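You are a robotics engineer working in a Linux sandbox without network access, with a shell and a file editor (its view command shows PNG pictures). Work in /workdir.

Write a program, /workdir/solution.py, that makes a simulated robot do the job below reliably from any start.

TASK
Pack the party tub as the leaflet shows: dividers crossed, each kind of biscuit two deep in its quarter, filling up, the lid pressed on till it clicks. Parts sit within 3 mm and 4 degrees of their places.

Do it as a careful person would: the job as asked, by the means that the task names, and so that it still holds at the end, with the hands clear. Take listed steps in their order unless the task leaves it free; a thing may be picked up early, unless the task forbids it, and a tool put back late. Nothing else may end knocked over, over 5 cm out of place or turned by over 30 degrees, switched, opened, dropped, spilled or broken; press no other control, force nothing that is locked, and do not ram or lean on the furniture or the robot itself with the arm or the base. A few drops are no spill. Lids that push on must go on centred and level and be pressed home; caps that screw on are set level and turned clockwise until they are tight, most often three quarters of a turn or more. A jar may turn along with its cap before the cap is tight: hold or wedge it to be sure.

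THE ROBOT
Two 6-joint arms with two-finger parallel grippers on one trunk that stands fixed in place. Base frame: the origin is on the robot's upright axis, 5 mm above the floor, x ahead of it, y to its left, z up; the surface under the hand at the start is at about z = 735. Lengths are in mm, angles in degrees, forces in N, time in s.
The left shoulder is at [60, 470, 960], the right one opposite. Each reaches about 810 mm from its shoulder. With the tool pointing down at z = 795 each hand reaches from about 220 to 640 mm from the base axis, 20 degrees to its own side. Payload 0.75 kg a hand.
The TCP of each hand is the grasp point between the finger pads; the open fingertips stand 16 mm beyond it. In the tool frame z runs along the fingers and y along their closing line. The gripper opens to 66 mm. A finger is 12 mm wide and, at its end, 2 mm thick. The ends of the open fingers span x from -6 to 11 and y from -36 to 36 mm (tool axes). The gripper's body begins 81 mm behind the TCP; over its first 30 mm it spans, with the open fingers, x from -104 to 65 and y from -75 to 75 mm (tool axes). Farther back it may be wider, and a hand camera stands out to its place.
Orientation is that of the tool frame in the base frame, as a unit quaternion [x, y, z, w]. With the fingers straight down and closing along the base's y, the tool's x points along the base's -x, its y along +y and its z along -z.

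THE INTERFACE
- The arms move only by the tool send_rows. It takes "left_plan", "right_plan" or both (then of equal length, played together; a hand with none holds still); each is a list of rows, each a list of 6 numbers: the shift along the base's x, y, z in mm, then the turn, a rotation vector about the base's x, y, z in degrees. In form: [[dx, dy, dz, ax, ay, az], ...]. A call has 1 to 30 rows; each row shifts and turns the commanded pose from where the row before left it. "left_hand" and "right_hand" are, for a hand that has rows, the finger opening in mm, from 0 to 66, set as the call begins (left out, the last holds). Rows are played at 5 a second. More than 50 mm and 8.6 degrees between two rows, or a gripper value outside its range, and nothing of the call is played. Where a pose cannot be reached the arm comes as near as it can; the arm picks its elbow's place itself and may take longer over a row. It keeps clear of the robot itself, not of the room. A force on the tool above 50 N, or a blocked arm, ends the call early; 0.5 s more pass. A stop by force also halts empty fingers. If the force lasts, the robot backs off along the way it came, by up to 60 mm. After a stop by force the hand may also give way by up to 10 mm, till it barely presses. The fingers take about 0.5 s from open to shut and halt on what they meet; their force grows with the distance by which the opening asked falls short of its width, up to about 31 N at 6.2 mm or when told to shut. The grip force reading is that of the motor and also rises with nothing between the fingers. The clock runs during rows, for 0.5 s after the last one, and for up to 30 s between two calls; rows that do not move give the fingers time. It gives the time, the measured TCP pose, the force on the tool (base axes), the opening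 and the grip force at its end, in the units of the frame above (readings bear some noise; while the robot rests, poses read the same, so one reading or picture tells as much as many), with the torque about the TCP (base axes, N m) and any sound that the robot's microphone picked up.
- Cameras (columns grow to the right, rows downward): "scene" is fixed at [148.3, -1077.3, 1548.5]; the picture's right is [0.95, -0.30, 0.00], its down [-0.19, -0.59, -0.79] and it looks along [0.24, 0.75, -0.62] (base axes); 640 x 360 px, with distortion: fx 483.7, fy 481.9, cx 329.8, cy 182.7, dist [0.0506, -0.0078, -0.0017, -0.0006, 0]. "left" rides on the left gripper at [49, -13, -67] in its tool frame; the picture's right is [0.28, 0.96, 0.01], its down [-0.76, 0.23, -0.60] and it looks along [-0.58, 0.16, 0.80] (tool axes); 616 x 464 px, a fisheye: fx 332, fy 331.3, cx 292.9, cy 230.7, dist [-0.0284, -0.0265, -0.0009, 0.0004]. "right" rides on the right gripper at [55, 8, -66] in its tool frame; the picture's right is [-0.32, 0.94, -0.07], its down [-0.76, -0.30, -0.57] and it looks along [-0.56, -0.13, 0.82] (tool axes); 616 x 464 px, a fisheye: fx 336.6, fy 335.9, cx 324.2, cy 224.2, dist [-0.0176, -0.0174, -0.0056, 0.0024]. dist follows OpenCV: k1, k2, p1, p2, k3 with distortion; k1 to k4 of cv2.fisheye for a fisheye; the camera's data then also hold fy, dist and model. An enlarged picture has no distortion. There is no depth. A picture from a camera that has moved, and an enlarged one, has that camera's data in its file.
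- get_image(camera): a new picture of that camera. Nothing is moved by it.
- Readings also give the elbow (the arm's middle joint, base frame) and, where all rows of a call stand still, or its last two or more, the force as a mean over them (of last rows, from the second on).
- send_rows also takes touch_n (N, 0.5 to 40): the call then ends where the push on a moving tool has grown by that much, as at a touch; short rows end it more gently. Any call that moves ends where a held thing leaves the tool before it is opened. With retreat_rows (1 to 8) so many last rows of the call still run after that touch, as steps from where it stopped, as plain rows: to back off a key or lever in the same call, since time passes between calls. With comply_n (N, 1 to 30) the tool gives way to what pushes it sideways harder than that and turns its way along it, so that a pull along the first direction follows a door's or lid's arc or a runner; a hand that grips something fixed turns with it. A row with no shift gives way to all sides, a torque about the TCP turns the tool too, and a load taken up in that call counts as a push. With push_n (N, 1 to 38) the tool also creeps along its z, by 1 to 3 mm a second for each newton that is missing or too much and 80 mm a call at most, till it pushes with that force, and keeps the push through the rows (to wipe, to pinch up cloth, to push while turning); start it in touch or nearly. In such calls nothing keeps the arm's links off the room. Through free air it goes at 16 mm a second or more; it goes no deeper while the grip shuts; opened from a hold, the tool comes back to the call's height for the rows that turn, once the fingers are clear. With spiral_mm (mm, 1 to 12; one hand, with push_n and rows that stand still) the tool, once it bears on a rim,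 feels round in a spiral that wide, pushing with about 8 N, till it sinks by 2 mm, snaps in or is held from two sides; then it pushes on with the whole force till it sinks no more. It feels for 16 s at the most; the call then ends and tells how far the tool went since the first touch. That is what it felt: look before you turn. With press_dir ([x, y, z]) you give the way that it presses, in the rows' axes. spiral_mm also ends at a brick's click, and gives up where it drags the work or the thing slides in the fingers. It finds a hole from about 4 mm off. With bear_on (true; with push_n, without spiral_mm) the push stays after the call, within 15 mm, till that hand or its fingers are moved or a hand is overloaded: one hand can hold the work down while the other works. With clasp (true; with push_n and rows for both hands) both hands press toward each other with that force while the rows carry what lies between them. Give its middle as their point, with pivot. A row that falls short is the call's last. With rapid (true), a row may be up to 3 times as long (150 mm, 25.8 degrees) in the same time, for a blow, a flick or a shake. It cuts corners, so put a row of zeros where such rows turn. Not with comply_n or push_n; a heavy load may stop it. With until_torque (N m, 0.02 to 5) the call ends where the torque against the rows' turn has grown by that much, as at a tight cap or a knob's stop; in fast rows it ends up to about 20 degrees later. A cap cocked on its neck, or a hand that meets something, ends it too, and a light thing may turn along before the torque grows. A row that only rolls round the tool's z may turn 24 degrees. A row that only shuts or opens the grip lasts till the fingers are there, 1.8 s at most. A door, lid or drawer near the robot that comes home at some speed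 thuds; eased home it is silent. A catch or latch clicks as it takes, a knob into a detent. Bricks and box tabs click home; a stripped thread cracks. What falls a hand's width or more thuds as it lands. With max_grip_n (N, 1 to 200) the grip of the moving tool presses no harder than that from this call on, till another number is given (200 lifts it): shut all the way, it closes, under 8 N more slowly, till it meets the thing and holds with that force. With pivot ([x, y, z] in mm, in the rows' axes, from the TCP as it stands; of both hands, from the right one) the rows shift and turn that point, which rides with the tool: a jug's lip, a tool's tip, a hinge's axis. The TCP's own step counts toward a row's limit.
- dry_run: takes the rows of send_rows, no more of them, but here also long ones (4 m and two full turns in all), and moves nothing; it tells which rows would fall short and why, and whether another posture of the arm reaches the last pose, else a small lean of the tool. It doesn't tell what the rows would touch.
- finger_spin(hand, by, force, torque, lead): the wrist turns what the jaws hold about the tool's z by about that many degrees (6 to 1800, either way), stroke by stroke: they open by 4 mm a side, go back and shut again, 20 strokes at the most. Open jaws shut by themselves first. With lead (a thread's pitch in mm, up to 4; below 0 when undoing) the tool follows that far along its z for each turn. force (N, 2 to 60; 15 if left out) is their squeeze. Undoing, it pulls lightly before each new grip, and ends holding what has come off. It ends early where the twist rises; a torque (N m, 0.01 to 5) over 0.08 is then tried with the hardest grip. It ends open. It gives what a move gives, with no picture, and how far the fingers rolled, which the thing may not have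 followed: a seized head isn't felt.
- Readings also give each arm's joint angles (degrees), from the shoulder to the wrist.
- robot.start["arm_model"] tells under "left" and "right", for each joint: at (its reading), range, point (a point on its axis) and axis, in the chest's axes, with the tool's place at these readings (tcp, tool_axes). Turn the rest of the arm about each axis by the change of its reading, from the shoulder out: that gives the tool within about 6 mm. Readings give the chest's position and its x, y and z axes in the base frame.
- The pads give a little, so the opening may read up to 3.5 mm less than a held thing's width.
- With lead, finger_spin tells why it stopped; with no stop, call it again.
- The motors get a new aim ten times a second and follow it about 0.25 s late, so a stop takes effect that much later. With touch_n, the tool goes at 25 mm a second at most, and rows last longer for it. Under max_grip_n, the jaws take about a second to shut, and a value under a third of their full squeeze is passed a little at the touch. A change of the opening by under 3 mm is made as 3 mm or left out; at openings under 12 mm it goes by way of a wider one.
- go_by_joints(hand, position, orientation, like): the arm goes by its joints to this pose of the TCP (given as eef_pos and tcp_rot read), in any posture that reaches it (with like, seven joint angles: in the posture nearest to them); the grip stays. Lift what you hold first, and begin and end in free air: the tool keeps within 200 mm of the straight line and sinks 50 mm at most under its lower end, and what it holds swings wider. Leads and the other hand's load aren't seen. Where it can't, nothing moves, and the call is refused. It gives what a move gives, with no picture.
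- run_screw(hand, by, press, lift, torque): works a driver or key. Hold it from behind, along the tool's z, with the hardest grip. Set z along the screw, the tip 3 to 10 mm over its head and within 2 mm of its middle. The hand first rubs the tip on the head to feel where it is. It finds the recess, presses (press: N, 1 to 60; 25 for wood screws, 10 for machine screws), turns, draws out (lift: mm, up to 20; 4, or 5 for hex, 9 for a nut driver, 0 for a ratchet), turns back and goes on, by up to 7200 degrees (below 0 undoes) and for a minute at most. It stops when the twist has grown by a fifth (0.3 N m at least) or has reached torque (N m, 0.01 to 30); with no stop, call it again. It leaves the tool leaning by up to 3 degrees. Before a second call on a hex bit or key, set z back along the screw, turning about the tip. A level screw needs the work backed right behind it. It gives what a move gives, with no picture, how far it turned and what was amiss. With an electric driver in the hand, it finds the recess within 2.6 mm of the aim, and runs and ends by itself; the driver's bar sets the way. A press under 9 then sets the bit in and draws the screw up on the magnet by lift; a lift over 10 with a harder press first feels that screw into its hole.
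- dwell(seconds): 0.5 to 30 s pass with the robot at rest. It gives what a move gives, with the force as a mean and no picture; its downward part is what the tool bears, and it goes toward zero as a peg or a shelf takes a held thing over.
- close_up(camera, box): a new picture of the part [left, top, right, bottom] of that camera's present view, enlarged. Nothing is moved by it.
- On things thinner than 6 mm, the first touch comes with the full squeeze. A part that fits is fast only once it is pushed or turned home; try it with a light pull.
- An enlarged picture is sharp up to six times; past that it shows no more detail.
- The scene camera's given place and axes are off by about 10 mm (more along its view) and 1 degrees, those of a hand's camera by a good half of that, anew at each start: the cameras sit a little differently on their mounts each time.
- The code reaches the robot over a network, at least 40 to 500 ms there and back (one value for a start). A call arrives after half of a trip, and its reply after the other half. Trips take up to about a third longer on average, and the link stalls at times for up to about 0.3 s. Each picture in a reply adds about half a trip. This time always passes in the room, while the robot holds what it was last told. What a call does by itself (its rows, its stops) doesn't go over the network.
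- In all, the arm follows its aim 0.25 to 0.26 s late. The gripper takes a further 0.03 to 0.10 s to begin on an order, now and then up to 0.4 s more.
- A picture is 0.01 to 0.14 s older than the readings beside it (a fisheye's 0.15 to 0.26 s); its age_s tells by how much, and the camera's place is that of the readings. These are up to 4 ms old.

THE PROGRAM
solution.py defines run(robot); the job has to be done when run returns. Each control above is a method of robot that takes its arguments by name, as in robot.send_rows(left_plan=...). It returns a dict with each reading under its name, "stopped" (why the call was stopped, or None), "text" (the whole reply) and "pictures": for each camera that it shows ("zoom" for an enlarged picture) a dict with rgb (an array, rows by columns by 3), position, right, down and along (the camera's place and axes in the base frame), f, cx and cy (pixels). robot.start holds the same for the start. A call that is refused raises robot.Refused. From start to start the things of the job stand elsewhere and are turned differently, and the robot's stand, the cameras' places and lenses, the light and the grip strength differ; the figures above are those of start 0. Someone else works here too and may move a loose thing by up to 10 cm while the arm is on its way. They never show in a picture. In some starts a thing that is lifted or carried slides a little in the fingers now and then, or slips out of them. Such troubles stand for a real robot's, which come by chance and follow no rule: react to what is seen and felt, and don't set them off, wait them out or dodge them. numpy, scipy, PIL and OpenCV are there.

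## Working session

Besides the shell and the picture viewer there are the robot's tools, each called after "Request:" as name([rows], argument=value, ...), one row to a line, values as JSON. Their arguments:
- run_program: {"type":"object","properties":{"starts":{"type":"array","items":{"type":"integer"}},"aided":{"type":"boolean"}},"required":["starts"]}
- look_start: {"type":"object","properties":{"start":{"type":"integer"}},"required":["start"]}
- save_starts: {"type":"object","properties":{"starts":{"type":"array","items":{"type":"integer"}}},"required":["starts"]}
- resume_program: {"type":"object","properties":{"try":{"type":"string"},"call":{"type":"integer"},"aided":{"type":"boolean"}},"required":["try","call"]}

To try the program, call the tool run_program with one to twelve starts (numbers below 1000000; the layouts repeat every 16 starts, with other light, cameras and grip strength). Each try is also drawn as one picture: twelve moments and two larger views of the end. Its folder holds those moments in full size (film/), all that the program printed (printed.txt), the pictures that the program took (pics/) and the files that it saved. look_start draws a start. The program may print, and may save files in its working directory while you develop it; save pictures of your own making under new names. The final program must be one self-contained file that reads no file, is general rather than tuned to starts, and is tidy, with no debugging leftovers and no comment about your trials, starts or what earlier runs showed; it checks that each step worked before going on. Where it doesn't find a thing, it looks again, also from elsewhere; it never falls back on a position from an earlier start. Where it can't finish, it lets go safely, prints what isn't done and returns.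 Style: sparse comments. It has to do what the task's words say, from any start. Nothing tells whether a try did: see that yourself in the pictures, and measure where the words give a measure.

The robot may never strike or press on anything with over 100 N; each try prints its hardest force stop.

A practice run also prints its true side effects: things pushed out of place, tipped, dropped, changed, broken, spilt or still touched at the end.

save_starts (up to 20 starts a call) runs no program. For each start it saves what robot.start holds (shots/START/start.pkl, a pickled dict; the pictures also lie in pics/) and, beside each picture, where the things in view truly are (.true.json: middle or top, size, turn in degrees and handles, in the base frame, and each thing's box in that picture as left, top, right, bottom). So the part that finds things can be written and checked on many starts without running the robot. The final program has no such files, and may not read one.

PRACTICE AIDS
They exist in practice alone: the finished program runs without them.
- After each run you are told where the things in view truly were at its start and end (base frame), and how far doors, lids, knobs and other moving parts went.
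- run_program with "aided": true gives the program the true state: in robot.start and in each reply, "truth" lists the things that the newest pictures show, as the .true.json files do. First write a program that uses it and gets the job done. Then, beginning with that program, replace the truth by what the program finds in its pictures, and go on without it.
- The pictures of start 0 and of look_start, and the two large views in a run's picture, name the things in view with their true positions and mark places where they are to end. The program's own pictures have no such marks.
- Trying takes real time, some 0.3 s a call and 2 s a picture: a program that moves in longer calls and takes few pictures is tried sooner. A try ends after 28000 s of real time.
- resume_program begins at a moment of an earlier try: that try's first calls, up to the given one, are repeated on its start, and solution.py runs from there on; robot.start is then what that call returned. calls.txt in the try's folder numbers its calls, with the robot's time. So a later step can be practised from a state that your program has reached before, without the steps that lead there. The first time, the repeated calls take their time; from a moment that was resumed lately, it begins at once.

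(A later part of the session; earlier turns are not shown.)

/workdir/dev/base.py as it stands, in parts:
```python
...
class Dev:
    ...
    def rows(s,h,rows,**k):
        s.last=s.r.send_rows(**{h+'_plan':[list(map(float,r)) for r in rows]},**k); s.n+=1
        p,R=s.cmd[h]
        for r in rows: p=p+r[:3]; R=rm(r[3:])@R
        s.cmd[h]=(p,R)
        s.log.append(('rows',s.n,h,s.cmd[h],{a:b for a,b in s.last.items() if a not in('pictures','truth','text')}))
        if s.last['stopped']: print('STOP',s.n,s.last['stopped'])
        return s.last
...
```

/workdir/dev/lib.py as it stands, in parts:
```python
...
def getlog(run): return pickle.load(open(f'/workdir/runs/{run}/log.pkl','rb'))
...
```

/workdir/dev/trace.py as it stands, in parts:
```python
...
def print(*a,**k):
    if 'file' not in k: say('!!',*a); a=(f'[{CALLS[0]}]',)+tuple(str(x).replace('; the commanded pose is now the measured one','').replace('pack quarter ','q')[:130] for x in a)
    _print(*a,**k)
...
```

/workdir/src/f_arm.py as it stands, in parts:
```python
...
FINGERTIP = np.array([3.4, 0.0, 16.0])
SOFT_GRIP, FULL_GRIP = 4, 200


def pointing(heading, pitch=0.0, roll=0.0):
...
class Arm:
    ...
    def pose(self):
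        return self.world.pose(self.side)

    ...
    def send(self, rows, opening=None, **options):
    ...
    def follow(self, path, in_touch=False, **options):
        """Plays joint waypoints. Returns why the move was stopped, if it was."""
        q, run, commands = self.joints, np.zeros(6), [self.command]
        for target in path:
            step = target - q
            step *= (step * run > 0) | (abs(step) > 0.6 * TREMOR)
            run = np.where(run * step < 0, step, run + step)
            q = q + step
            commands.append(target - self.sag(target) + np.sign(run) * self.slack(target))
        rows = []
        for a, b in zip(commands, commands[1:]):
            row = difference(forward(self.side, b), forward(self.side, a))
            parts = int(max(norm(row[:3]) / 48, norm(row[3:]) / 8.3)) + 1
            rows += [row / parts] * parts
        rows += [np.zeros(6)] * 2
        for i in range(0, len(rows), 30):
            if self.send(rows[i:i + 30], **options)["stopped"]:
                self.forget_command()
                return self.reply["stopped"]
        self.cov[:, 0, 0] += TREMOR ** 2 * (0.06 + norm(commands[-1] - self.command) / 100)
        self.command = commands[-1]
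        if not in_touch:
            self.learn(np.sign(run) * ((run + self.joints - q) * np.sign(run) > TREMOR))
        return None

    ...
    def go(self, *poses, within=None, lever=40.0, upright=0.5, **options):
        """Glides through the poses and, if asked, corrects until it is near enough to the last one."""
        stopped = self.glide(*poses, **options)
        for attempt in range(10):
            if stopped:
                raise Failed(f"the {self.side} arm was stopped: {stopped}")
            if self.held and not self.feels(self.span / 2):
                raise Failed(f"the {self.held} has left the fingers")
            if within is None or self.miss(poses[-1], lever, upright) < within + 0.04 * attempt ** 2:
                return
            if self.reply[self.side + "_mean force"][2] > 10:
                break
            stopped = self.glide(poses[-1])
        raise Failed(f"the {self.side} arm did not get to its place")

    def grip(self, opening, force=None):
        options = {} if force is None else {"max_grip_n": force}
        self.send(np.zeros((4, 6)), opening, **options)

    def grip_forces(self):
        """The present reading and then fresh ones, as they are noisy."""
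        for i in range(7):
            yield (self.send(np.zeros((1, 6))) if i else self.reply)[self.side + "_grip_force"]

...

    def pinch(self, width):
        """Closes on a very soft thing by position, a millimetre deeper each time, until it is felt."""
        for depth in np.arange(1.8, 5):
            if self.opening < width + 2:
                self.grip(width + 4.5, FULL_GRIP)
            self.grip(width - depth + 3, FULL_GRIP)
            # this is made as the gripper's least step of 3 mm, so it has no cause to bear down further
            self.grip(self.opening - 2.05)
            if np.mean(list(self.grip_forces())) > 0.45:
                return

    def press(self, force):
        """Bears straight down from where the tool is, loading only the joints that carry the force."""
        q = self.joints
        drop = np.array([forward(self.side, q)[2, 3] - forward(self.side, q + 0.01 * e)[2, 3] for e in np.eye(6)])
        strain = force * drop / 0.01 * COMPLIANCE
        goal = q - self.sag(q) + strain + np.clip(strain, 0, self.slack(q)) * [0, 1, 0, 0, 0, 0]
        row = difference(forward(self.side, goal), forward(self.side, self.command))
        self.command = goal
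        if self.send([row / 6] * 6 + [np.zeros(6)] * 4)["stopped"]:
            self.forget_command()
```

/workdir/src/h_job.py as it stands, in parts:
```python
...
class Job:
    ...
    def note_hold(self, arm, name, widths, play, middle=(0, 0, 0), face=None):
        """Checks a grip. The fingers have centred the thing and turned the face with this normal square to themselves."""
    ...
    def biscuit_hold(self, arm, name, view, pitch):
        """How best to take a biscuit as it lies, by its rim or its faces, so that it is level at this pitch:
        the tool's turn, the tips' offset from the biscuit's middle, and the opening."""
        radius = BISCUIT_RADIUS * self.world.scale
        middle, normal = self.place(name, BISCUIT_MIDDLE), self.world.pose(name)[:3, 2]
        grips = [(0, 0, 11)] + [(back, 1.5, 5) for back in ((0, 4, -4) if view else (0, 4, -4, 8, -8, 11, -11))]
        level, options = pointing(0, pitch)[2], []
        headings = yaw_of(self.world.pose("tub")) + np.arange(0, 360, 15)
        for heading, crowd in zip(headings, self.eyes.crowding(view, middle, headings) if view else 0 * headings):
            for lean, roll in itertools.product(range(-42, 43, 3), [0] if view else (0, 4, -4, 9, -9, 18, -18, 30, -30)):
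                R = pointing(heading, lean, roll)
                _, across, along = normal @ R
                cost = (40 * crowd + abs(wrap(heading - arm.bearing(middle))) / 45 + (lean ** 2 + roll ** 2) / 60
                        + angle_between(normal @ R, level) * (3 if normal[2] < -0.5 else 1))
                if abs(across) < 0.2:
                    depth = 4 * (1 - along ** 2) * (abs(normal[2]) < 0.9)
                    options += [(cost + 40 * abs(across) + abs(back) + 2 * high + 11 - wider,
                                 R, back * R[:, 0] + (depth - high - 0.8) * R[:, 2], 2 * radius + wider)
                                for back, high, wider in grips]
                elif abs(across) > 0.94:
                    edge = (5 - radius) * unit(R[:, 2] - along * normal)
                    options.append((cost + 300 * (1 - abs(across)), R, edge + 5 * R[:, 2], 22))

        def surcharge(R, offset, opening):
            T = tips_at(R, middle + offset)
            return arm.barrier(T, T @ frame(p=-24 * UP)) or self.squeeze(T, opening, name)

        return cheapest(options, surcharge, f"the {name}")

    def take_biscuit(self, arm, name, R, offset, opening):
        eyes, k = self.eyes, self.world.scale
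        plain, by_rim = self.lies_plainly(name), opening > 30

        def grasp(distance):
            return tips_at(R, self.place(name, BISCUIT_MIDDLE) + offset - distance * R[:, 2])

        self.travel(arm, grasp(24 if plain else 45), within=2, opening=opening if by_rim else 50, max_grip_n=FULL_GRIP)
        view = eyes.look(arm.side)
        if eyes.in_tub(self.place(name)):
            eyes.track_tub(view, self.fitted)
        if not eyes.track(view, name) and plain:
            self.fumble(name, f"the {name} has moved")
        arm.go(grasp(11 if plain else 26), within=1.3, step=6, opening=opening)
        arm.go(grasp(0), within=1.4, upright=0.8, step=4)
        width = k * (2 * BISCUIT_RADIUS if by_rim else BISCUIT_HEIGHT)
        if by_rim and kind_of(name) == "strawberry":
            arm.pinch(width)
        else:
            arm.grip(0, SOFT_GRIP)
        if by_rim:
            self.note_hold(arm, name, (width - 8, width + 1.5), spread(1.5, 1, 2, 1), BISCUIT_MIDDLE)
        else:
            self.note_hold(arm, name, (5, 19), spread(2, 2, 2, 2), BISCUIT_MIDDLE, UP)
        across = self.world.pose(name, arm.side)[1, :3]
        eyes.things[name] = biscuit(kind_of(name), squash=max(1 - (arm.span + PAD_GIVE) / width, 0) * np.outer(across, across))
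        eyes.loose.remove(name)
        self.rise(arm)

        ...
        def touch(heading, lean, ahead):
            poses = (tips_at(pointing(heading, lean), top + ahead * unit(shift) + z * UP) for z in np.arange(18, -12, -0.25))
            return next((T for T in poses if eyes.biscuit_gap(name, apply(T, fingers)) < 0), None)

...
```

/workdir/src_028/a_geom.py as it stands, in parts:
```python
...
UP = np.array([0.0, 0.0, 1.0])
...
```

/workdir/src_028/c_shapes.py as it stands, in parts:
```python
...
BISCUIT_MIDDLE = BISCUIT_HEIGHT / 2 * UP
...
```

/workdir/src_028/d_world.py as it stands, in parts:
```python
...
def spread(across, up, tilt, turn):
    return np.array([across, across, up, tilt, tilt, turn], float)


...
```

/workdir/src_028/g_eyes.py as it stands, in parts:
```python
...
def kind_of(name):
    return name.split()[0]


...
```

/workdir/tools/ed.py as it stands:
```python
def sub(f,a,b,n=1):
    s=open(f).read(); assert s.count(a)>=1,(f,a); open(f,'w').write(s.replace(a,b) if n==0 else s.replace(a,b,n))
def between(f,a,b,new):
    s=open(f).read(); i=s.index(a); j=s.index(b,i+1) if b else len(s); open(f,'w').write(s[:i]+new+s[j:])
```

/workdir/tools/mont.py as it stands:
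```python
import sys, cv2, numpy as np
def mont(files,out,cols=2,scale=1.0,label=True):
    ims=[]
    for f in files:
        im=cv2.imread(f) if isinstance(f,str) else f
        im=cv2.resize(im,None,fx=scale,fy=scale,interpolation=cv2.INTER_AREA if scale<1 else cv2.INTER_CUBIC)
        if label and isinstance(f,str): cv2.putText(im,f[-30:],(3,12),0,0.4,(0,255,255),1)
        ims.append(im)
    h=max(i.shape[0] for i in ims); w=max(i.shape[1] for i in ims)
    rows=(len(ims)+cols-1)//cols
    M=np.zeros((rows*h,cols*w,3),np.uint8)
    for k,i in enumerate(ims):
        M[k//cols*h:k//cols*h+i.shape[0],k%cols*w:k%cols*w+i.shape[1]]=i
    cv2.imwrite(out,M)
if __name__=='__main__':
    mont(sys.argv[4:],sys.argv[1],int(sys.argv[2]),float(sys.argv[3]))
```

```bash
cd /workdir
for s in 65 69 62 63 64 67 68 70 71 72; do echo -n "$s: "; grep "   close_on.*biscuit" runs/035_start$s/trace.txt | sed -E 's/\[([0-9]+)\] +close_on (..)[a-z]* biscuit ([0-9]+).*depth (.*) F (.*)/\1 \2\3 \4\/\5;/' | tr '\n' ' '; echo; done
```

```text
65: 94 bu1 2.3/3.1; 119 st6 2.0/0.9; 141 ch5 6.3/1.6; 259 pa4 1.9/3.3; 291 bu2 0.7/3.1; 316 st8 1.9/1.5; 340 st8 1.9/0.0; 363 ch7 1.1/2.9; 386 pa3 5.8/2.4; 
69: 95 bu5 1.9/3.2; 124 st2 1.2/0.9; 147 st2 1.5/1.2; 166 ch7 1.4/4.8; 183 ch7 1.8/4.6; 206 pa4 1.4/5.1; 238 bu3 0.7/2.8; 266 st6 1.4/1.3; 289 st6 1.4/0.9; 307 ch8 1.4/4.0; 323 ch8 1.4/3.8; 343 pa1 1.1/3.1; 366 pa1 1.1/2.8; 394 pa9 -4.8/5.4; 416 pa11 -4.0/2.5; 439 pa14 -4.0/3.1; 463 pa15 -2.5/6.4; 481 pa17 -0.5/4.1; 499 pa19 -3.6/2.5; 519 pa21 1.4/3.7; 550 bu3 0.7/3.5; 602 bu24 1.4/3.7; 660 bu24 5.4/8.9; 681 pa21 2.2/5.7; 
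62: 118 bu6 0.5/4.0; 153 st5 1.2/1.6; 176 st5 1.2/2.6; 196 pa4 0.2/2.2; 215 ch3 0.9/4.8; 234 bu7 0.5/3.4; 261 st8 1.2/1.7; 286 st8 1.2/1.8; 311 pa1 0.9/4.8; 331 pa1 0.9/4.0; 349 ch2 0.9/3.3; 367 ch2 0.9/2.6; 384 ch2 0.9/3.9; 
63: 107 bu2 0.7/2.5; 133 st7 0.7/3.4; 155 pa5 0.7/4.4; 178 ch6 0.5/3.9; 199 bu4 0.5/3.0; 218 bu4 0.5/3.9; 244 st9 0.7/2.5; 270 st9 0.5/3.6; 301 pa10 0.7/2.5; 318 pa10 0.5/4.8; 337 ch8 0.5/4.0; 
64: 103 bu1 0.3/3.2; 147 st4 0.6/3.4; 170 st4 0.6/2.7; 189 ch3 0.3/3.9; 205 ch3 0.9/3.3; 225 pa2 0.4/3.4; 244 bu6 0.3/2.8; 265 bu6 0.3/2.9; 303 bu9 0.5/2.8; 331 st8 0.7/1.5; 354 st8 0.5/2.9; 378 st8 0.5/2.3; 400 ch5 0.5/2.8; 416 ch5 0.3/5.6; 435 pa7 0.3/3.1; 451 pa7 0.7/5.2; 
67: 100 bu1 0.7/3.6; 124 st6 0.9/2.2; 148 st6 1.5/2.4; 168 pa4 0.9/4.5; 184 pa4 0.9/4.5; 206 ch7 0.8/3.8; 225 bu3 0.1/3.1; 241 bu3 0.7/5.0; 268 st8 1.6/2.7; 291 st8 1.0/1.4; 311 pa2 0.5/2.9; 339 pa9 0.7/4.7; 359 pa9 38.1/15.2; 376 pa10 1.9/3.2; 393 pa12 1.4/4.0; 418 pa12 0.8/4.8; 440 ch5 0.7/4.4; 457 ch5 0.7/4.6; 473 ch5 0.7/5.0; 
68: 103 bu1 1.3/5.4; 131 st4 1.1/0.9; 165 st9 1.6/2.0; 187 pa2 1.0/2.6; 203 pa2 1.6/5.4; 220 ch3 1.0/3.9; 240 bu5 1.4/4.9; 265 st8 1.0/1.0; 289 st8 1.5/1.8; 314 pa6 1.0/3.5; 330 pa6 1.4/5.6; 350 ch7 1.5/5.7; 366 ch7 1.0/4.4; 
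70: 95 bu1 0.4/4.0; 120 st6 0.8/2.5; 139 pa10 0.6/3.4; 158 ch11 0.4/2.6; 178 bu7 0.5/3.4; 198 bu7 0.6/3.2; 223 st12 0.7/2.3; 243 pa8 0.5/3.8; 264 ch9 0.4/3.8; 280 ch9 0.4/4.5; 
71: 101 bu4 -2.6/3.5; 113 bu1 1.6/3.3; 133 bu1 1.4/5.6; 159 st6 1.2/1.1; 178 ch7 1.2/4.4; 199 pa5 1.0/4.9; 220 bu10 -2.7/2.6; 238 bu11 3.5/2.4; 254 bu12 -1.6/3.5; 269 bu13 -1.5/6.2; 284 bu14 -1.8/3.6; 301 bu15 -1.2/3.5; 322 bu16 -2.1/5.6; 336 bu17 1.3/5.8; 351 bu17 0.4/2.3; 381 st3 1.2/0.7; 401 ch8 2.4/3.9; 417 ch8 1.5/2.9; 435 pa2 0.8/3.1; 460 pa18 1.2/3.8; 
72: 98 bu1 0.4/3.5; 125 st8 0.4/3.2; 147 ch6 0.4/3.4; 164 ch6 0.4/3.3; 183 pa2 0.9/3.2; 262 bu7 0.6/3.4; 279 bu7 0.3/4.4; 307 st4 0.6/2.3; 331 st4 0.3/2.4; 353 ch5 0.6/4.9; 371 ch5 0.3/3.3; 389 pa3 0.6/3.8; 404 pa3 0.6/3.1; 
```

```bash
cd /workdir && python3 - <<'E'
import sys; sys.path.insert(0,'tools')
from ed import *
f='src/f_arm.py'
between(f,'    def pinch(','    def press(','''    def pinch(self, width):
        """Closes on a soft thing by position, a millimetre deeper each time, until it is felt.
        Shutting on it would dent it, as a low limit on the force is passed at the touch."""
        start = width + 2.1
        for _ in range(24):
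            steps = (self.opening - start) / GRIP_STEP
            if steps < -0.5 or abs(steps - round(steps)) > 0.23:
                self.grip(start + GRIP_STEP * np.ceil(steps + 1), FULL_GRIP)
                continue
            # asked for less than its least step, the gripper makes that step and bears down no further
            self.grip(self.opening - 0.68 * GRIP_STEP, SOFT_GRIP if steps > 0.5 else FULL_GRIP)
            if next(self.grip_forces()) > 0.25 and np.mean(list(self.grip_forces())) > 0.5:
                return
            start -= steps < 0.5

''')
sub(f,'SOFT_GRIP, FULL_GRIP = 4, 200\n','SOFT_GRIP, FULL_GRIP = 4, 200\nGRIP_STEP = 3.0\n')
sub(f,'''        for i in range(0, len(rows), 30):
            if self.send(rows[i:i + 30], **options)["stopped"]:''','''        for part in np.array_split(rows, np.ceil(len(rows) / 30)):
            if self.send(part, **options)["stopped"]:''')
sub(f,'''            if self.reply[self.side + "_mean force"][2] > 10:''','''            if self.reply.get(self.side + "_mean force", self.reply[self.side + "_force"])[2] > 10:''')
f='src/h_job.py'
between(f,'''        if by_rim and kind_of(name) == "strawberry":''','''        across = self.world.pose(name, arm.side)[1, :3]''','''        if by_rim:
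            arm.pinch(width)
            self.note_hold(arm, name, (width - 8, width + 1.5), spread(1.5, 1, 2, 1), BISCUIT_MIDDLE)
        else:
            arm.grip(0, SOFT_GRIP)
            self.note_hold(arm, name, (5, 19), spread(2, 2, 2, 2), BISCUIT_MIDDLE, UP)
''')
sub(f,'grips = [(0, 0, 11)] + [(back, 1.5, 5) for','grips = [(0, 0, 11)] + [(back, 1.5, 5) for')
import sys; sys.path.insert(0,'dev')
from lib import *
L=getlog('035_start66'); print(len(L[-1][1]['right_plan']),np.array(L[-1][1]['right_plan'])[-4:],L[-1][2]['text'][-700:])
E
for s in 64 72 63; do grep -B4 "   close_on straw" runs/035_start$s/trace.txt | grep " grip" | sed 's/ *grip//' | tr '\n' ';'; echo; done
```

```text
5 [[-1.94 -0.09 -3.58 -0.05  0.09  0.13]
 [-0.77 -0.47 -3.58 -0.05  0.09 -0.03]
 [ 0.00  0.00  0.00  0.00  0.00  0.00]
 [ 0.00  0.00  0.00  0.00  0.00  0.00]] p_force: 0.1
left_joint angles: [-1.1, -16.6, 0.0, 123.9, 1.2, 75.5, -0.2]
left_elbow: [31.0, 469.0, 1265.0]
right_eef_pos: [199.8, -42.8, 766.5]
right_tcp_rot: [0.971, 0.147, -0.188, 0.023]
right_force: [2.7, 3.4, 4.7]
right_moment: [-0.35, 0.13, 0.13]
right_opening: 51.9
right_grip_force: 0.1
right_joint angles: [64.7, 44.8, 0.0, 81.7, 17.5, 69.0, -141.1]
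right_elbow: [168.0, -241.0, 1130.9]
right hand out of reach, approached as far as the arm can: row 3 (row 3: the arm would meet the robot's body; short by 4.0 mm and 0.0 degrees)
right joints allow a turn about the tool's z of: [30.0, 0.0]
chest position: [-0.2, -0.1, 960.0]
chest axes: [[1.0, 0.0, 0.0], [0.0, 1.0, 0.0], [0.0, 0.0, 1.0]]
[140] 40.7 200 -> 40.5 0.0;[141] 38.5 -> 38.8 3.6;[163] 40.7 200 -> 40.7 0.2;[164] 38.7 -> 38.8 3.2;[324] 40.5 200 -> 41.0 0.1;[325] 39.0 -> 38.6 1.6;[347] 40.5 200 -> 40.9 0.0;[348] 38.9 -> 38.8 2.4;[371] 40.5 200 -> 40.9 0.0;[372] 38.9 -> 38.8 2.7;
[118] 44.7 200 -> 45.1 0.0;[119] 43.1 -> 43.1 3.2;[300] 44.6 200 -> 45.1 0.0;[301] 43.1 -> 42.8 2.4;[324] 44.6 200 -> 44.8 0.1;[325] 42.8 -> 43.1 3.2;
[126] 44.6 200 -> 44.7 0.2;[127] 42.7 -> 42.7 3.4;[237] 44.6 200 -> 44.9 0.0;[238] 42.9 -> 42.7 2.8;[263] 44.6 200 -> 44.9 0.0;[264] 42.9 -> 42.9 3.2;
```

```bash
cd /workdir && grep -v "fit \|accept\|   go \| grip " runs/035_start69/trace.txt | awk -F'[][]' '$2>=366 && $2<=700' | grep -v "note_\|== pack_\|== recover\|== look_into\|== hover" | cut -c1-215 | sed 's/ biscuit//g' | head -75
```

```text
[366]    close_on pandan 1 tips in thing [-0.7  0.2  5.5] pitch 6 depth 1.1 F 2.8
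[367] == check_quarter 3
[368] STOPPED stopped in row 7 (left hand): the held thing left the tool; the commanded pose is now the measured one
[368] !! pack thes: the left arm was stopped: stopped in row 7 (left hand): the held thing left the tool; the commanded pose is now the measured one
[374] == find_stray pandan
[376]    notice_biscuits -> []
[376] == inspect pandan
[386]    STRAY pand at [14.0 14.4 14.5] [20.2 21.2 17.3] t33 [41.8 32.3  8.9] t4 | true [20.3 20.9 18.0] t30 [41.3 32.9  9.0] t0
[386] == sort_out pandan 9
[386] == take_biscuit left pandan 9
[394]    close_on pandan 9 tips in thing [-2.1  2.1  3.9] pitch 18 depth -4.8 F 5.4
[395] !! pack thes: the fingers missed the pandan 9
[396] == find_stray pandan
[400]    notice_biscuits -> []
[400] == inspect pandan
[409]    STRAY pand at [12.9 18.5 14.5] [20.1 21.8 17.1] t33 [41.3 32.1  9.4] t5 | true [19.8 22.2 18.0] t29 [41.3 32.9  9.0] t0
[409] == sort_out pandan 11
[409] == take_biscuit left pandan 11
[416]    close_on pandan 11 tips in thing [-0.1 -1.0  5.8] pitch 18 depth -4.0 F 2.5
[417] !! pack thes: the fingers missed the pandan 11
[418] == find_stray pandan
[422] == inspect pandan
[430]    STRAY pand at [10.8 17.3 14.5] [41.6 32.7  8.4] t2 [20.5 21.1 17.6] t32 | true [20.9 20.9 17.0] t28 [42.6 32.9  9.0] t0
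[430] == sort_out pandan 14
[430] == take_biscuit left pandan 14
[439]    close_on pandan 14 tips in thing [0.2 0.6 4.3] pitch 9 depth -4.0 F 3.1
[440] !! pack thes: the fingers missed the pandan 14
[441] == find_stray pandan
[445] == inspect pandan
[452]    STRAY pand at [11.6 20.1 14.5] [20.0 21.9 18.0] t33 [40.5 33.4 10.5] t8 | true [20.9 22.2 17.0] t29 [42.0 33.6  9.0] t0
[452] == sort_out pandan 15
[452] == take_biscuit left pandan 15
[463]    close_on pandan 15 tips in thing [-1.2 -1.6  3.9] pitch 9 depth -2.5 F 6.4
[464] !! pack thes: the fingers missed the pandan 15
[465] == find_stray pandan
[468] == inspect pandan
[475]    STRAY pand at [15.2 13.1 14.7] [20.8 22.7 15.6] t169 [41.4 33.1  8.5] t4 | true [20.5 22.6 17.0] t28 [42.4 34.1  9.0] t0
[475] == sort_out pandan 17
[475] == take_biscuit left pandan 17
[481]    close_on pandan 17 tips in thing [ 1.2 -1.2  4.8] pitch 22 depth -0.5 F 4.1
[482] !! pack thes: the pandan 17 has left the fingers
[482] == find_stray pandan
[486]    notice_biscuits -> []
[486] == inspect pandan
[493]    STRAY pand at [10.1 23.1 14.7] [19.5 25.9 17.3] t35 [41.6 33.3  8.9] t1 | true [18.3 25.4 17.0] t29 [42.1 33.1  9.0] t0
[493] == sort_out pandan 19
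[493] == take_biscuit left pandan 19
[499]    close_on pandan 19 tips in thing [-0.3 -0.8  4.0] pitch 18 depth -3.6 F 2.5
[500] !! pack thes: the fingers missed the pandan 19
[501] == find_stray pandan
[504]    notice_biscuits -> []
[504] == inspect pandan
[511]    STRAY pand at [13.3 19.2 14.7] [19.5 26.3 17.6] t36 [41.9 33.6  8.0] t1 | true [20.0 26.1 17.0] t30 [42.4 33.5  9.0] t0
[511] == sort_out pandan 21
[511] == take_biscuit left pandan 21
[519]    close_on pandan 21 tips in thing [ 8.8  2.5 -0.8] pitch 9 depth 1.4 F 3.7
[520] == set_down left
[523]    held pandan 21 True slide [ 0.0  0.0  0.0 -0.0 -0.0 -0.0]
[528] == sort_out pandan 22
[528] == drag pandan 22
[536] == check_quarter 0
[538]    TUB est bu [-4.0  0.1]; st [0.4 0.2]; ch [-1.0  0.7]; pa [-0.0 -0.0]? | true pa z3 [ 4.2 -0.9] t0; ch z15 [-2.2  1.5] t0; ch z4 [-2.5  0.5] t0; st z15 [-0.4 -0.3] t0; st z4 [-1.4 -0.0] t0; bu z4 [-1.9 -1.2]
[538] == sort_out butter 3
[538] == take_biscuit right butter 3
[550]    close_on butter 3 tips in thing [-0.5 -0.5  5.1] pitch 5 depth 0.7 F 3.5
[551] == check_quarter 0
[553]    held butter 3 True slide [ 0.0 -0.0 -0.0 -0.0  0.0  0.0]
[553]    TUB est bu [-0.1 -0.8]?; st [0.3 0.2]; ch [-1.0  0.7]?; pa [0.0 0.0]? | true pa z3 [ 4.2 -0.9] t0; ch z15 [-2.2  1.5] t0; ch z4 [-2.5  0.5] t0; st z15 [-0.4 -0.3] t0; st z4 [-1.4 -0.0] t0; bu z4 [-1.9 -1.2]
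[553] == check_quarter 0
[553] == check_quarter 1
[555]    held butter 3 True slide [-0.0 -0.0 -0.0  0.0 -0.0  0.0]
[555]    TUB est st [ 0.4 -0.2]; ch [-1.1  0.6]; pa [0.0 0.0]? | true pa z3 [ 4.2 -0.9] t0; ch z15 [-2.2  1.5] t0; ch z4 [-2.5  0.5] t0; st z15 [-0.4 -0.3] t0; st z4 [-1.4 -0.0] t0; bu z4 [-1.9 -1.2] t0; bu z104 [-3
[555] == check_quarter 2
[557]    held butter 3 True slide [-0.0 -0.0 -0.0  0.0 -0.0  0.0]
[557]    TUB est st [0.3 0.1]; ch [-1.5  1.4]; pa [0.0 0.0]? | true pa z3 [ 4.2 -0.9] t0; ch z15 [-2.2  1.5] t0; ch z4 [-2.5  0.5] t0; st z15 [-0.4 -0.3] t0; st z4 [-1.4 -0.0] t0; bu z4 [-1.9 -1.2] t0; bu z103 [-14.
```

```bash
cd /workdir && grep -v "fit \|accept\|   go \| grip \|  held" runs/035_start69/trace.txt | awk -F'[][]' '$2>=558 && $2<=700' | grep -v "note_\|== pack_\|== recover\|== look_into\|== hover\|== check" | sed 's/ biscuit//g; s/ch z[0-9]* [^;]*; //g; s/st z[0-9]* [^;]*; //g' | cut -c1-200 | head -60; cat tools/views.py | head -20; python3 tools/views.py 035_start69 3 0.6 389 412 434 457 496 514
```

```text
[559]    TUB est st [0.1 0.4]; ch [-1.5  1.4]?; pa [-0.0 -0.0]? | true pa z3 [ 4.2 -0.9] t0; bu z4 [-1.9 -1.2] t0; bu z102 [-9.2  5.8] t7
[559] == deliver_biscuit right
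[566]    PLACE bu r L 0 [0.5 0.9 5.8] tilt 4 pitch 2 room 0.3 toolx [-1.0  0.0]
[568] == find_stray pandan
[571]    notice_biscuits -> []
[571] == inspect pandan
[578]    STRAY pand at [39.0 38.1 14.4] [42.4 36.3  8.7] t3 | true [-27.8 373.9   9.0] t0 [41.5 37.0  8.0] t0
[578] == find_stray butter
[580]    notice_biscuits -> []
[580] == inspect butter
[587]    STRAY butt at [36.8 36.7 13.9] | true [-39.5  37.0   9.0] t0 [-37.6  36.4  20.0] t0
[587] == inspect butter
[595]    STRAY butt at [-36.9  36.9  14.0] [-37.1  35.3  19.6] t1 [-38.4  36.0   9.4] t5 | true [-39.5  37.0   9.0] t0 [-37.6  36.4  20.0] t0
[595] == sort_out butter 24
[595] == take_biscuit right butter 24
[602]    close_on butter 24 tips in thing [-1.0  1.5  7.3] pitch 0 depth 1.4 F 3.7
[603] == set_down right
[610] == sort_out butter 25
[610] == drag butter 25
[621] == sort_out pandan 23
[621] == drag pandan 23
[632]    TUB est bu [0.1 0.2]; st [0.1 0.3]; ch [-1.6  1.3]; pa [-0.0 -0.0]? | true pa z3 [3.6 0.4] t0; bu z3 [-0.3  0.4] t0
[634]    TUB est bu [0.0 0.3]; st [0.0 0.3]; ch [-1.6  1.2]; pa [ 3.7 -0.4] | true pa z3 [3.6 0.4] t0; bu z3 [-0.3  0.4] t0
[634] == sort_out pandan 23
[634] == drag pandan 23
[643]    TUB est bu [-0.0  0.3]; st [-0.0  0.3]; ch [-1.6  1.2]; pa [ 2.0 -0.7] | true pa z3 [ 2.3 -0.3] t0; bu z3 [-0.3  0.4] t0
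[643] == sort_out pandan 23
[643] == drag pandan 23
[651]    TUB est bu [-0.0  0.3]; st [-0.0  0.3]; ch [-1.6  1.2]; pa [ 1.1 -0.0] | true pa z3 [1.4 0.0] t0; bu z3 [-0.3  0.4] t0
[651] == fetch_biscuit 0
[654]    notice_biscuits -> ['butter 24']
[654] == take_biscuit right butter 24
[660]    close_on butter 24 tips in thing [-1.1 -2.0  4.9] pitch 1 depth 5.4 F 8.9
[661] == deliver_biscuit right
[668]    PLACE bu r L 1 [ 0.9 -0.2  4.7] tilt 1 pitch 0 room 5.9 toolx [-1.0  0.0]
[672]    TUB est bu [1.3 0.1]; st [-0.0  0.3]; ch [-1.6  1.2]; pa [ 1.2 -0.2] | true pa z3 [1.4 0.0] t0; bu z3 [-0.3  0.4] t0; bu z14 [0.9 1.1] t0
[672] == fetch_biscuit 3
[675]    notice_biscuits -> ['pandan 21']
[675] == take_biscuit left pandan 21
[681]    close_on pandan 21 tips in thing [1.0 0.0 6.8] pitch 9 depth 2.2 F 5.7
[682] == deliver_biscuit left
[693]    PLACE pa l L 1 [ 0.5 -1.0  4.8] tilt 2 pitch 9 room 4.7 toolx [-0.0  1.0]
[697]    TUB est bu [1.2 0.5]; st [-0.0  0.3]; ch [-1.7  1.2]; pa [-1.0 -0.0] | true pa z13 [-0.8 -0.3] t0; pa z3 [1.4 0.0] t0; bu z3 [-0.3  0.4] t0; bu z14 [0.9 1.1] t0
[697] == close_tub
[697] == set_lid
[697] == take_lid
[697] == locate right lid
# views.py run cols scale calls...   (no calls: list)
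import sys,pickle,cv2; sys.path.insert(0,'/workdir/tools')
from mont import mont
V=pickle.load(open(f'/workdir/runs/{sys.argv[1]}/views.pkl','rb'))
if len(sys.argv)<3: print(' '.join(f'{n}{c[0]}' for n,c,_ in V))
else: mont([cv2.imdecode(b,1) for a in sys.argv[4:] for n,c,b in V if n==int(a)],'/workdir/view/a.png',int(sys.argv[2]),float(sys.argv[3]))
```

```bash
cd /workdir && wc -l src/*.py && cat src/f_arm.py
```

```text
    98 src/a_geom.py
   185 src/b_view.py
   120 src/c_shapes.py
   151 src/d_world.py
   224 src/e_search.py
   197 src/f_arm.py
   342 src/g_eyes.py
   873 src/h_job.py
  2190 total
# ---------------------------------------------------------------- moving an arm

REACH = 580.0
PLATFORM_FRONT, PLATFORM_HALF, PLATFORM_TOP = 175.0, 605.0, 835.0
TREMOR = np.array([0.08, 0.12, 0.16, 0.16, 0.15, 0.16])
COMPLIANCE = np.array([0, 0.011, 0.0073, 0, 0, 0])
FINGERTIP = np.array([3.4, 0.0, 16.0])
SOFT_GRIP, FULL_GRIP = 4, 200
GRIP_STEP = 3.0


def pointing(heading, pitch=0.0, roll=0.0):
    """The tool pointing down with its camera looking along the heading, the fingers pitched that way."""
    return rot_z(heading) @ rot_y(180 - pitch) @ rot([roll, 0, 0])


def tips_at(R, point):
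    return frame(R, point - R @ FINGERTIP)


class Arm:
    """Friction makes each joint trail its command by some slack, so the command leads by as much."""

    def __init__(self, robot, world, side):
        self.robot, self.world, self.side = robot, world, side
        self.reply = robot.start
        self.clicked = False
        self.held, self.span = None, 0.0
        self.command = self.joints - self.sag(self.joints)
        self.friction = np.array([0.13, 1.22, 0.37, 0.12, 0.25, 0.16])
        # for each joint, the covariance of its command and its friction
        self.cov = np.array([np.diag([0.1, (0.2 * f) ** 2]) for f in self.friction])

    @property
    def joints(self):
        return self.world.joints[self.side]

    @property
    def pose(self):
        return self.world.pose(self.side)

    @property
    def tips(self):
        return apply(self.pose, FINGERTIP)

    @property
    def opening(self):
        return self.reply[self.side + "_opening"]

    def bearing(self, point):
        x, y = (point - SHOULDERS[self.side])[:2]
        return np.degrees(np.arctan2(y, x))

    def reaches(self, T):
        q = self.world.joints_for(self.side, T)
        T = forward(self.side, q)
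        wrist, body = wrist_of(self.side, T), apply(T, [0, 0, -95])
        front, half = (177, 350) if body[2] > 940 else (216, PLATFORM_HALF + 35)
        clear = body[0] > front + max(50 * abs(T[0, 1]), -36 * T[0, 0]) or abs(body[1]) > half
        return (clear and 130 < norm(wrist[:2]) and norm(wrist) < REACH
                and abs(q[3]) < 80 and 6 < q[4] < 120 and abs(q[5]) < 165)

    def barrier(self, *poses):
        """An endless cost unless the arm reaches all these poses."""
        return 0 if all(self.reaches(T) for T in poses) else np.inf

    def load(self, q):
        return norm(wrist_of(self.side, forward(self.side, q))[:2]) / 500

    def slack(self, q):
        return self.friction * [1, 0.3 + 0.7 * self.load(q), 1, 1, 1, 1]

    def sag(self, q):
        return np.array([0, 1.42 * self.load(q), max(1.1 * np.sin(np.radians(q[1] + q[2])) - 0.58, 0), 0, 0, 0])

    def send(self, rows, opening=None, **options):
        options[self.side + "_plan"] = np.round(rows, 4).tolist()
        if opening is not None:
            options[self.side + "_hand"] = float(np.clip(opening, 0, 66))
        self.reply = self.robot.send_rows(**options)
        self.clicked |= any(word in str(self.reply.get("heard")) for word in ("snap", "click"))
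        for side in SHOULDERS:
            self.world.moved(side, read_joints(self.reply, side))
        return self.reply

    def follow(self, path, in_touch=False, **options):
        """Plays joint waypoints. Returns why the move was stopped, if it was."""
        q, run, commands = self.joints, np.zeros(6), [self.command]
        for target in path:
            step = target - q
            step *= (step * run > 0) | (abs(step) > 0.6 * TREMOR)
            run = np.where(run * step < 0, step, run + step)
            q = q + step
            commands.append(target - self.sag(target) + np.sign(run) * self.slack(target))
        rows = []
        for a, b in zip(commands, commands[1:]):
            row = difference(forward(self.side, b), forward(self.side, a))
            parts = int(max(norm(row[:3]) / 48, norm(row[3:]) / 8.3)) + 1
            rows += [row / parts] * parts
        rows += [np.zeros(6)] * 2
        for part in np.array_split(rows, np.ceil(len(rows) / 30)):
            if self.send(part, **options)["stopped"]:
                self.forget_command()
                return self.reply["stopped"]
        self.cov[:, 0, 0] += TREMOR ** 2 * (0.06 + norm(commands[-1] - self.command) / 100)
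        self.command = commands[-1]
        if not in_touch:
            self.learn(np.sign(run) * ((run + self.joints - q) * np.sign(run) > TREMOR))
        return None

    def learn(self, dragged):
        slack = self.slack(self.joints)
        lead = self.command - self.joints + self.sag(self.joints)
        for j in range(6):
            way = dragged[j] or np.sign(lead[j]) * (abs(lead[j]) > slack[j])
            if way:
                effect = np.array([-1.0, way * slack[j] / self.friction[j]])
                gain = self.cov[j] @ effect / (effect @ self.cov[j] @ effect + TREMOR[j] ** 2)
                change = gain * (lead[j] - way * slack[j])
                self.command[j] += change[0]
                self.friction[j] = max(self.friction[j] + change[1], 0.02)
                self.cov[j] -= np.outer(gain, effect @ self.cov[j])

    def forget_command(self):
        self.command = self.joints - self.sag(self.joints)
        self.cov[:, 0, 0] = 4.0

    def glide(self, *poses, step=30.0, **options):
        """Moves along straight lines through these poses."""
        path = [self.joints]
        for T in poses:
            start, goal = path[-1], self.world.joints_for(self.side, T)
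            A, B = forward(self.side, start), forward(self.side, goal)
            turn = max(norm(difference(B, A)[3:]), abs(goal[5] - start[5]) / 1.5)
            count = int(max(norm(B[:3, 3] - A[:3, 3]) / step, turn / 7.5)) + 1
            for t in np.arange(1, count + 1) / count:
                q = backward(self.side, frame(unit(((1 - t) * A + t * B)[:3, :3].T).T, ((1 - t) * A + t * B)[:3, 3]))
                path.append(np.r_[q[:5], (1 - t) * start[5] + t * goal[5]])
        return self.follow(path[1:], **options)

    def miss(self, T, lever=40.0, upright=0.5):
        """How far the tool is from a pose, in mm, counting turns at the end of a lever."""
        error = difference(T, self.pose)
        return norm(np.r_[error[:2], upright * error[2], lever * np.radians(error[3:])])

    def go(self, *poses, within=None, lever=40.0, upright=0.5, **options):
        """Glides through the poses and, if asked, corrects until it is near enough to the last one."""
        stopped = self.glide(*poses, **options)
        for attempt in range(10):
            if stopped:
                raise Failed(f"the {self.side} arm was stopped: {stopped}")
            if self.held and not self.feels(self.span / 2):
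                raise Failed(f"the {self.held} has left the fingers")
            if within is None or self.miss(poses[-1], lever, upright) < within + 0.04 * attempt ** 2:
                return
            if self.reply.get(self.side + "_mean force", self.reply[self.side + "_force"])[2] > 10:
                break
            stopped = self.glide(poses[-1])
        raise Failed(f"the {self.side} arm did not get to its place")

    def grip(self, opening, force=None):
        options = {} if force is None else {"max_grip_n": force}
        self.send(np.zeros((4, 6)), opening, **options)

    def grip_forces(self):
        """The present reading and then fresh ones, as they are noisy."""
        for i in range(7):
            yield (self.send(np.zeros((1, 6))) if i else self.reply)[self.side + "_grip_force"]

    def feels(self, least_width):
        return self.opening > least_width and any(force > 0.35 for force in self.grip_forces())

    def pinch(self, width):
        """Closes on a soft thing by position, a millimetre deeper each time, until it is felt.
        Shutting on it would dent it, as a low limit on the force is passed at the touch."""
        start = width + 2.1
        for _ in range(24):
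            steps = (self.opening - start) / GRIP_STEP
            if steps < -0.5 or abs(steps - round(steps)) > 0.23:
                self.grip(start + GRIP_STEP * np.ceil(steps + 1), FULL_GRIP)
                continue
            # asked for less than its least step, the gripper makes that step and bears down no further
            self.grip(self.opening - 0.68 * GRIP_STEP, SOFT_GRIP if steps > 0.5 else FULL_GRIP)
            if next(self.grip_forces()) > 0.25 and np.mean(list(self.grip_forces())) > 0.5:
                return
            start -= steps < 0.5

    def press(self, force):
        """Bears straight down from where the tool is, loading only the joints that carry the force."""
        q = self.joints
        drop = np.array([forward(self.side, q)[2, 3] - forward(self.side, q + 0.01 * e)[2, 3] for e in np.eye(6)])
        strain = force * drop / 0.01 * COMPLIANCE
        goal = q - self.sag(q) + strain + np.clip(strain, 0, self.slack(q)) * [0, 1, 0, 0, 0, 0]
        row = difference(forward(self.side, goal), forward(self.side, self.command))
        self.command = goal
        if self.send([row / 6] * 6 + [np.zeros(6)] * 4)["stopped"]:
            self.forget_command()
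```

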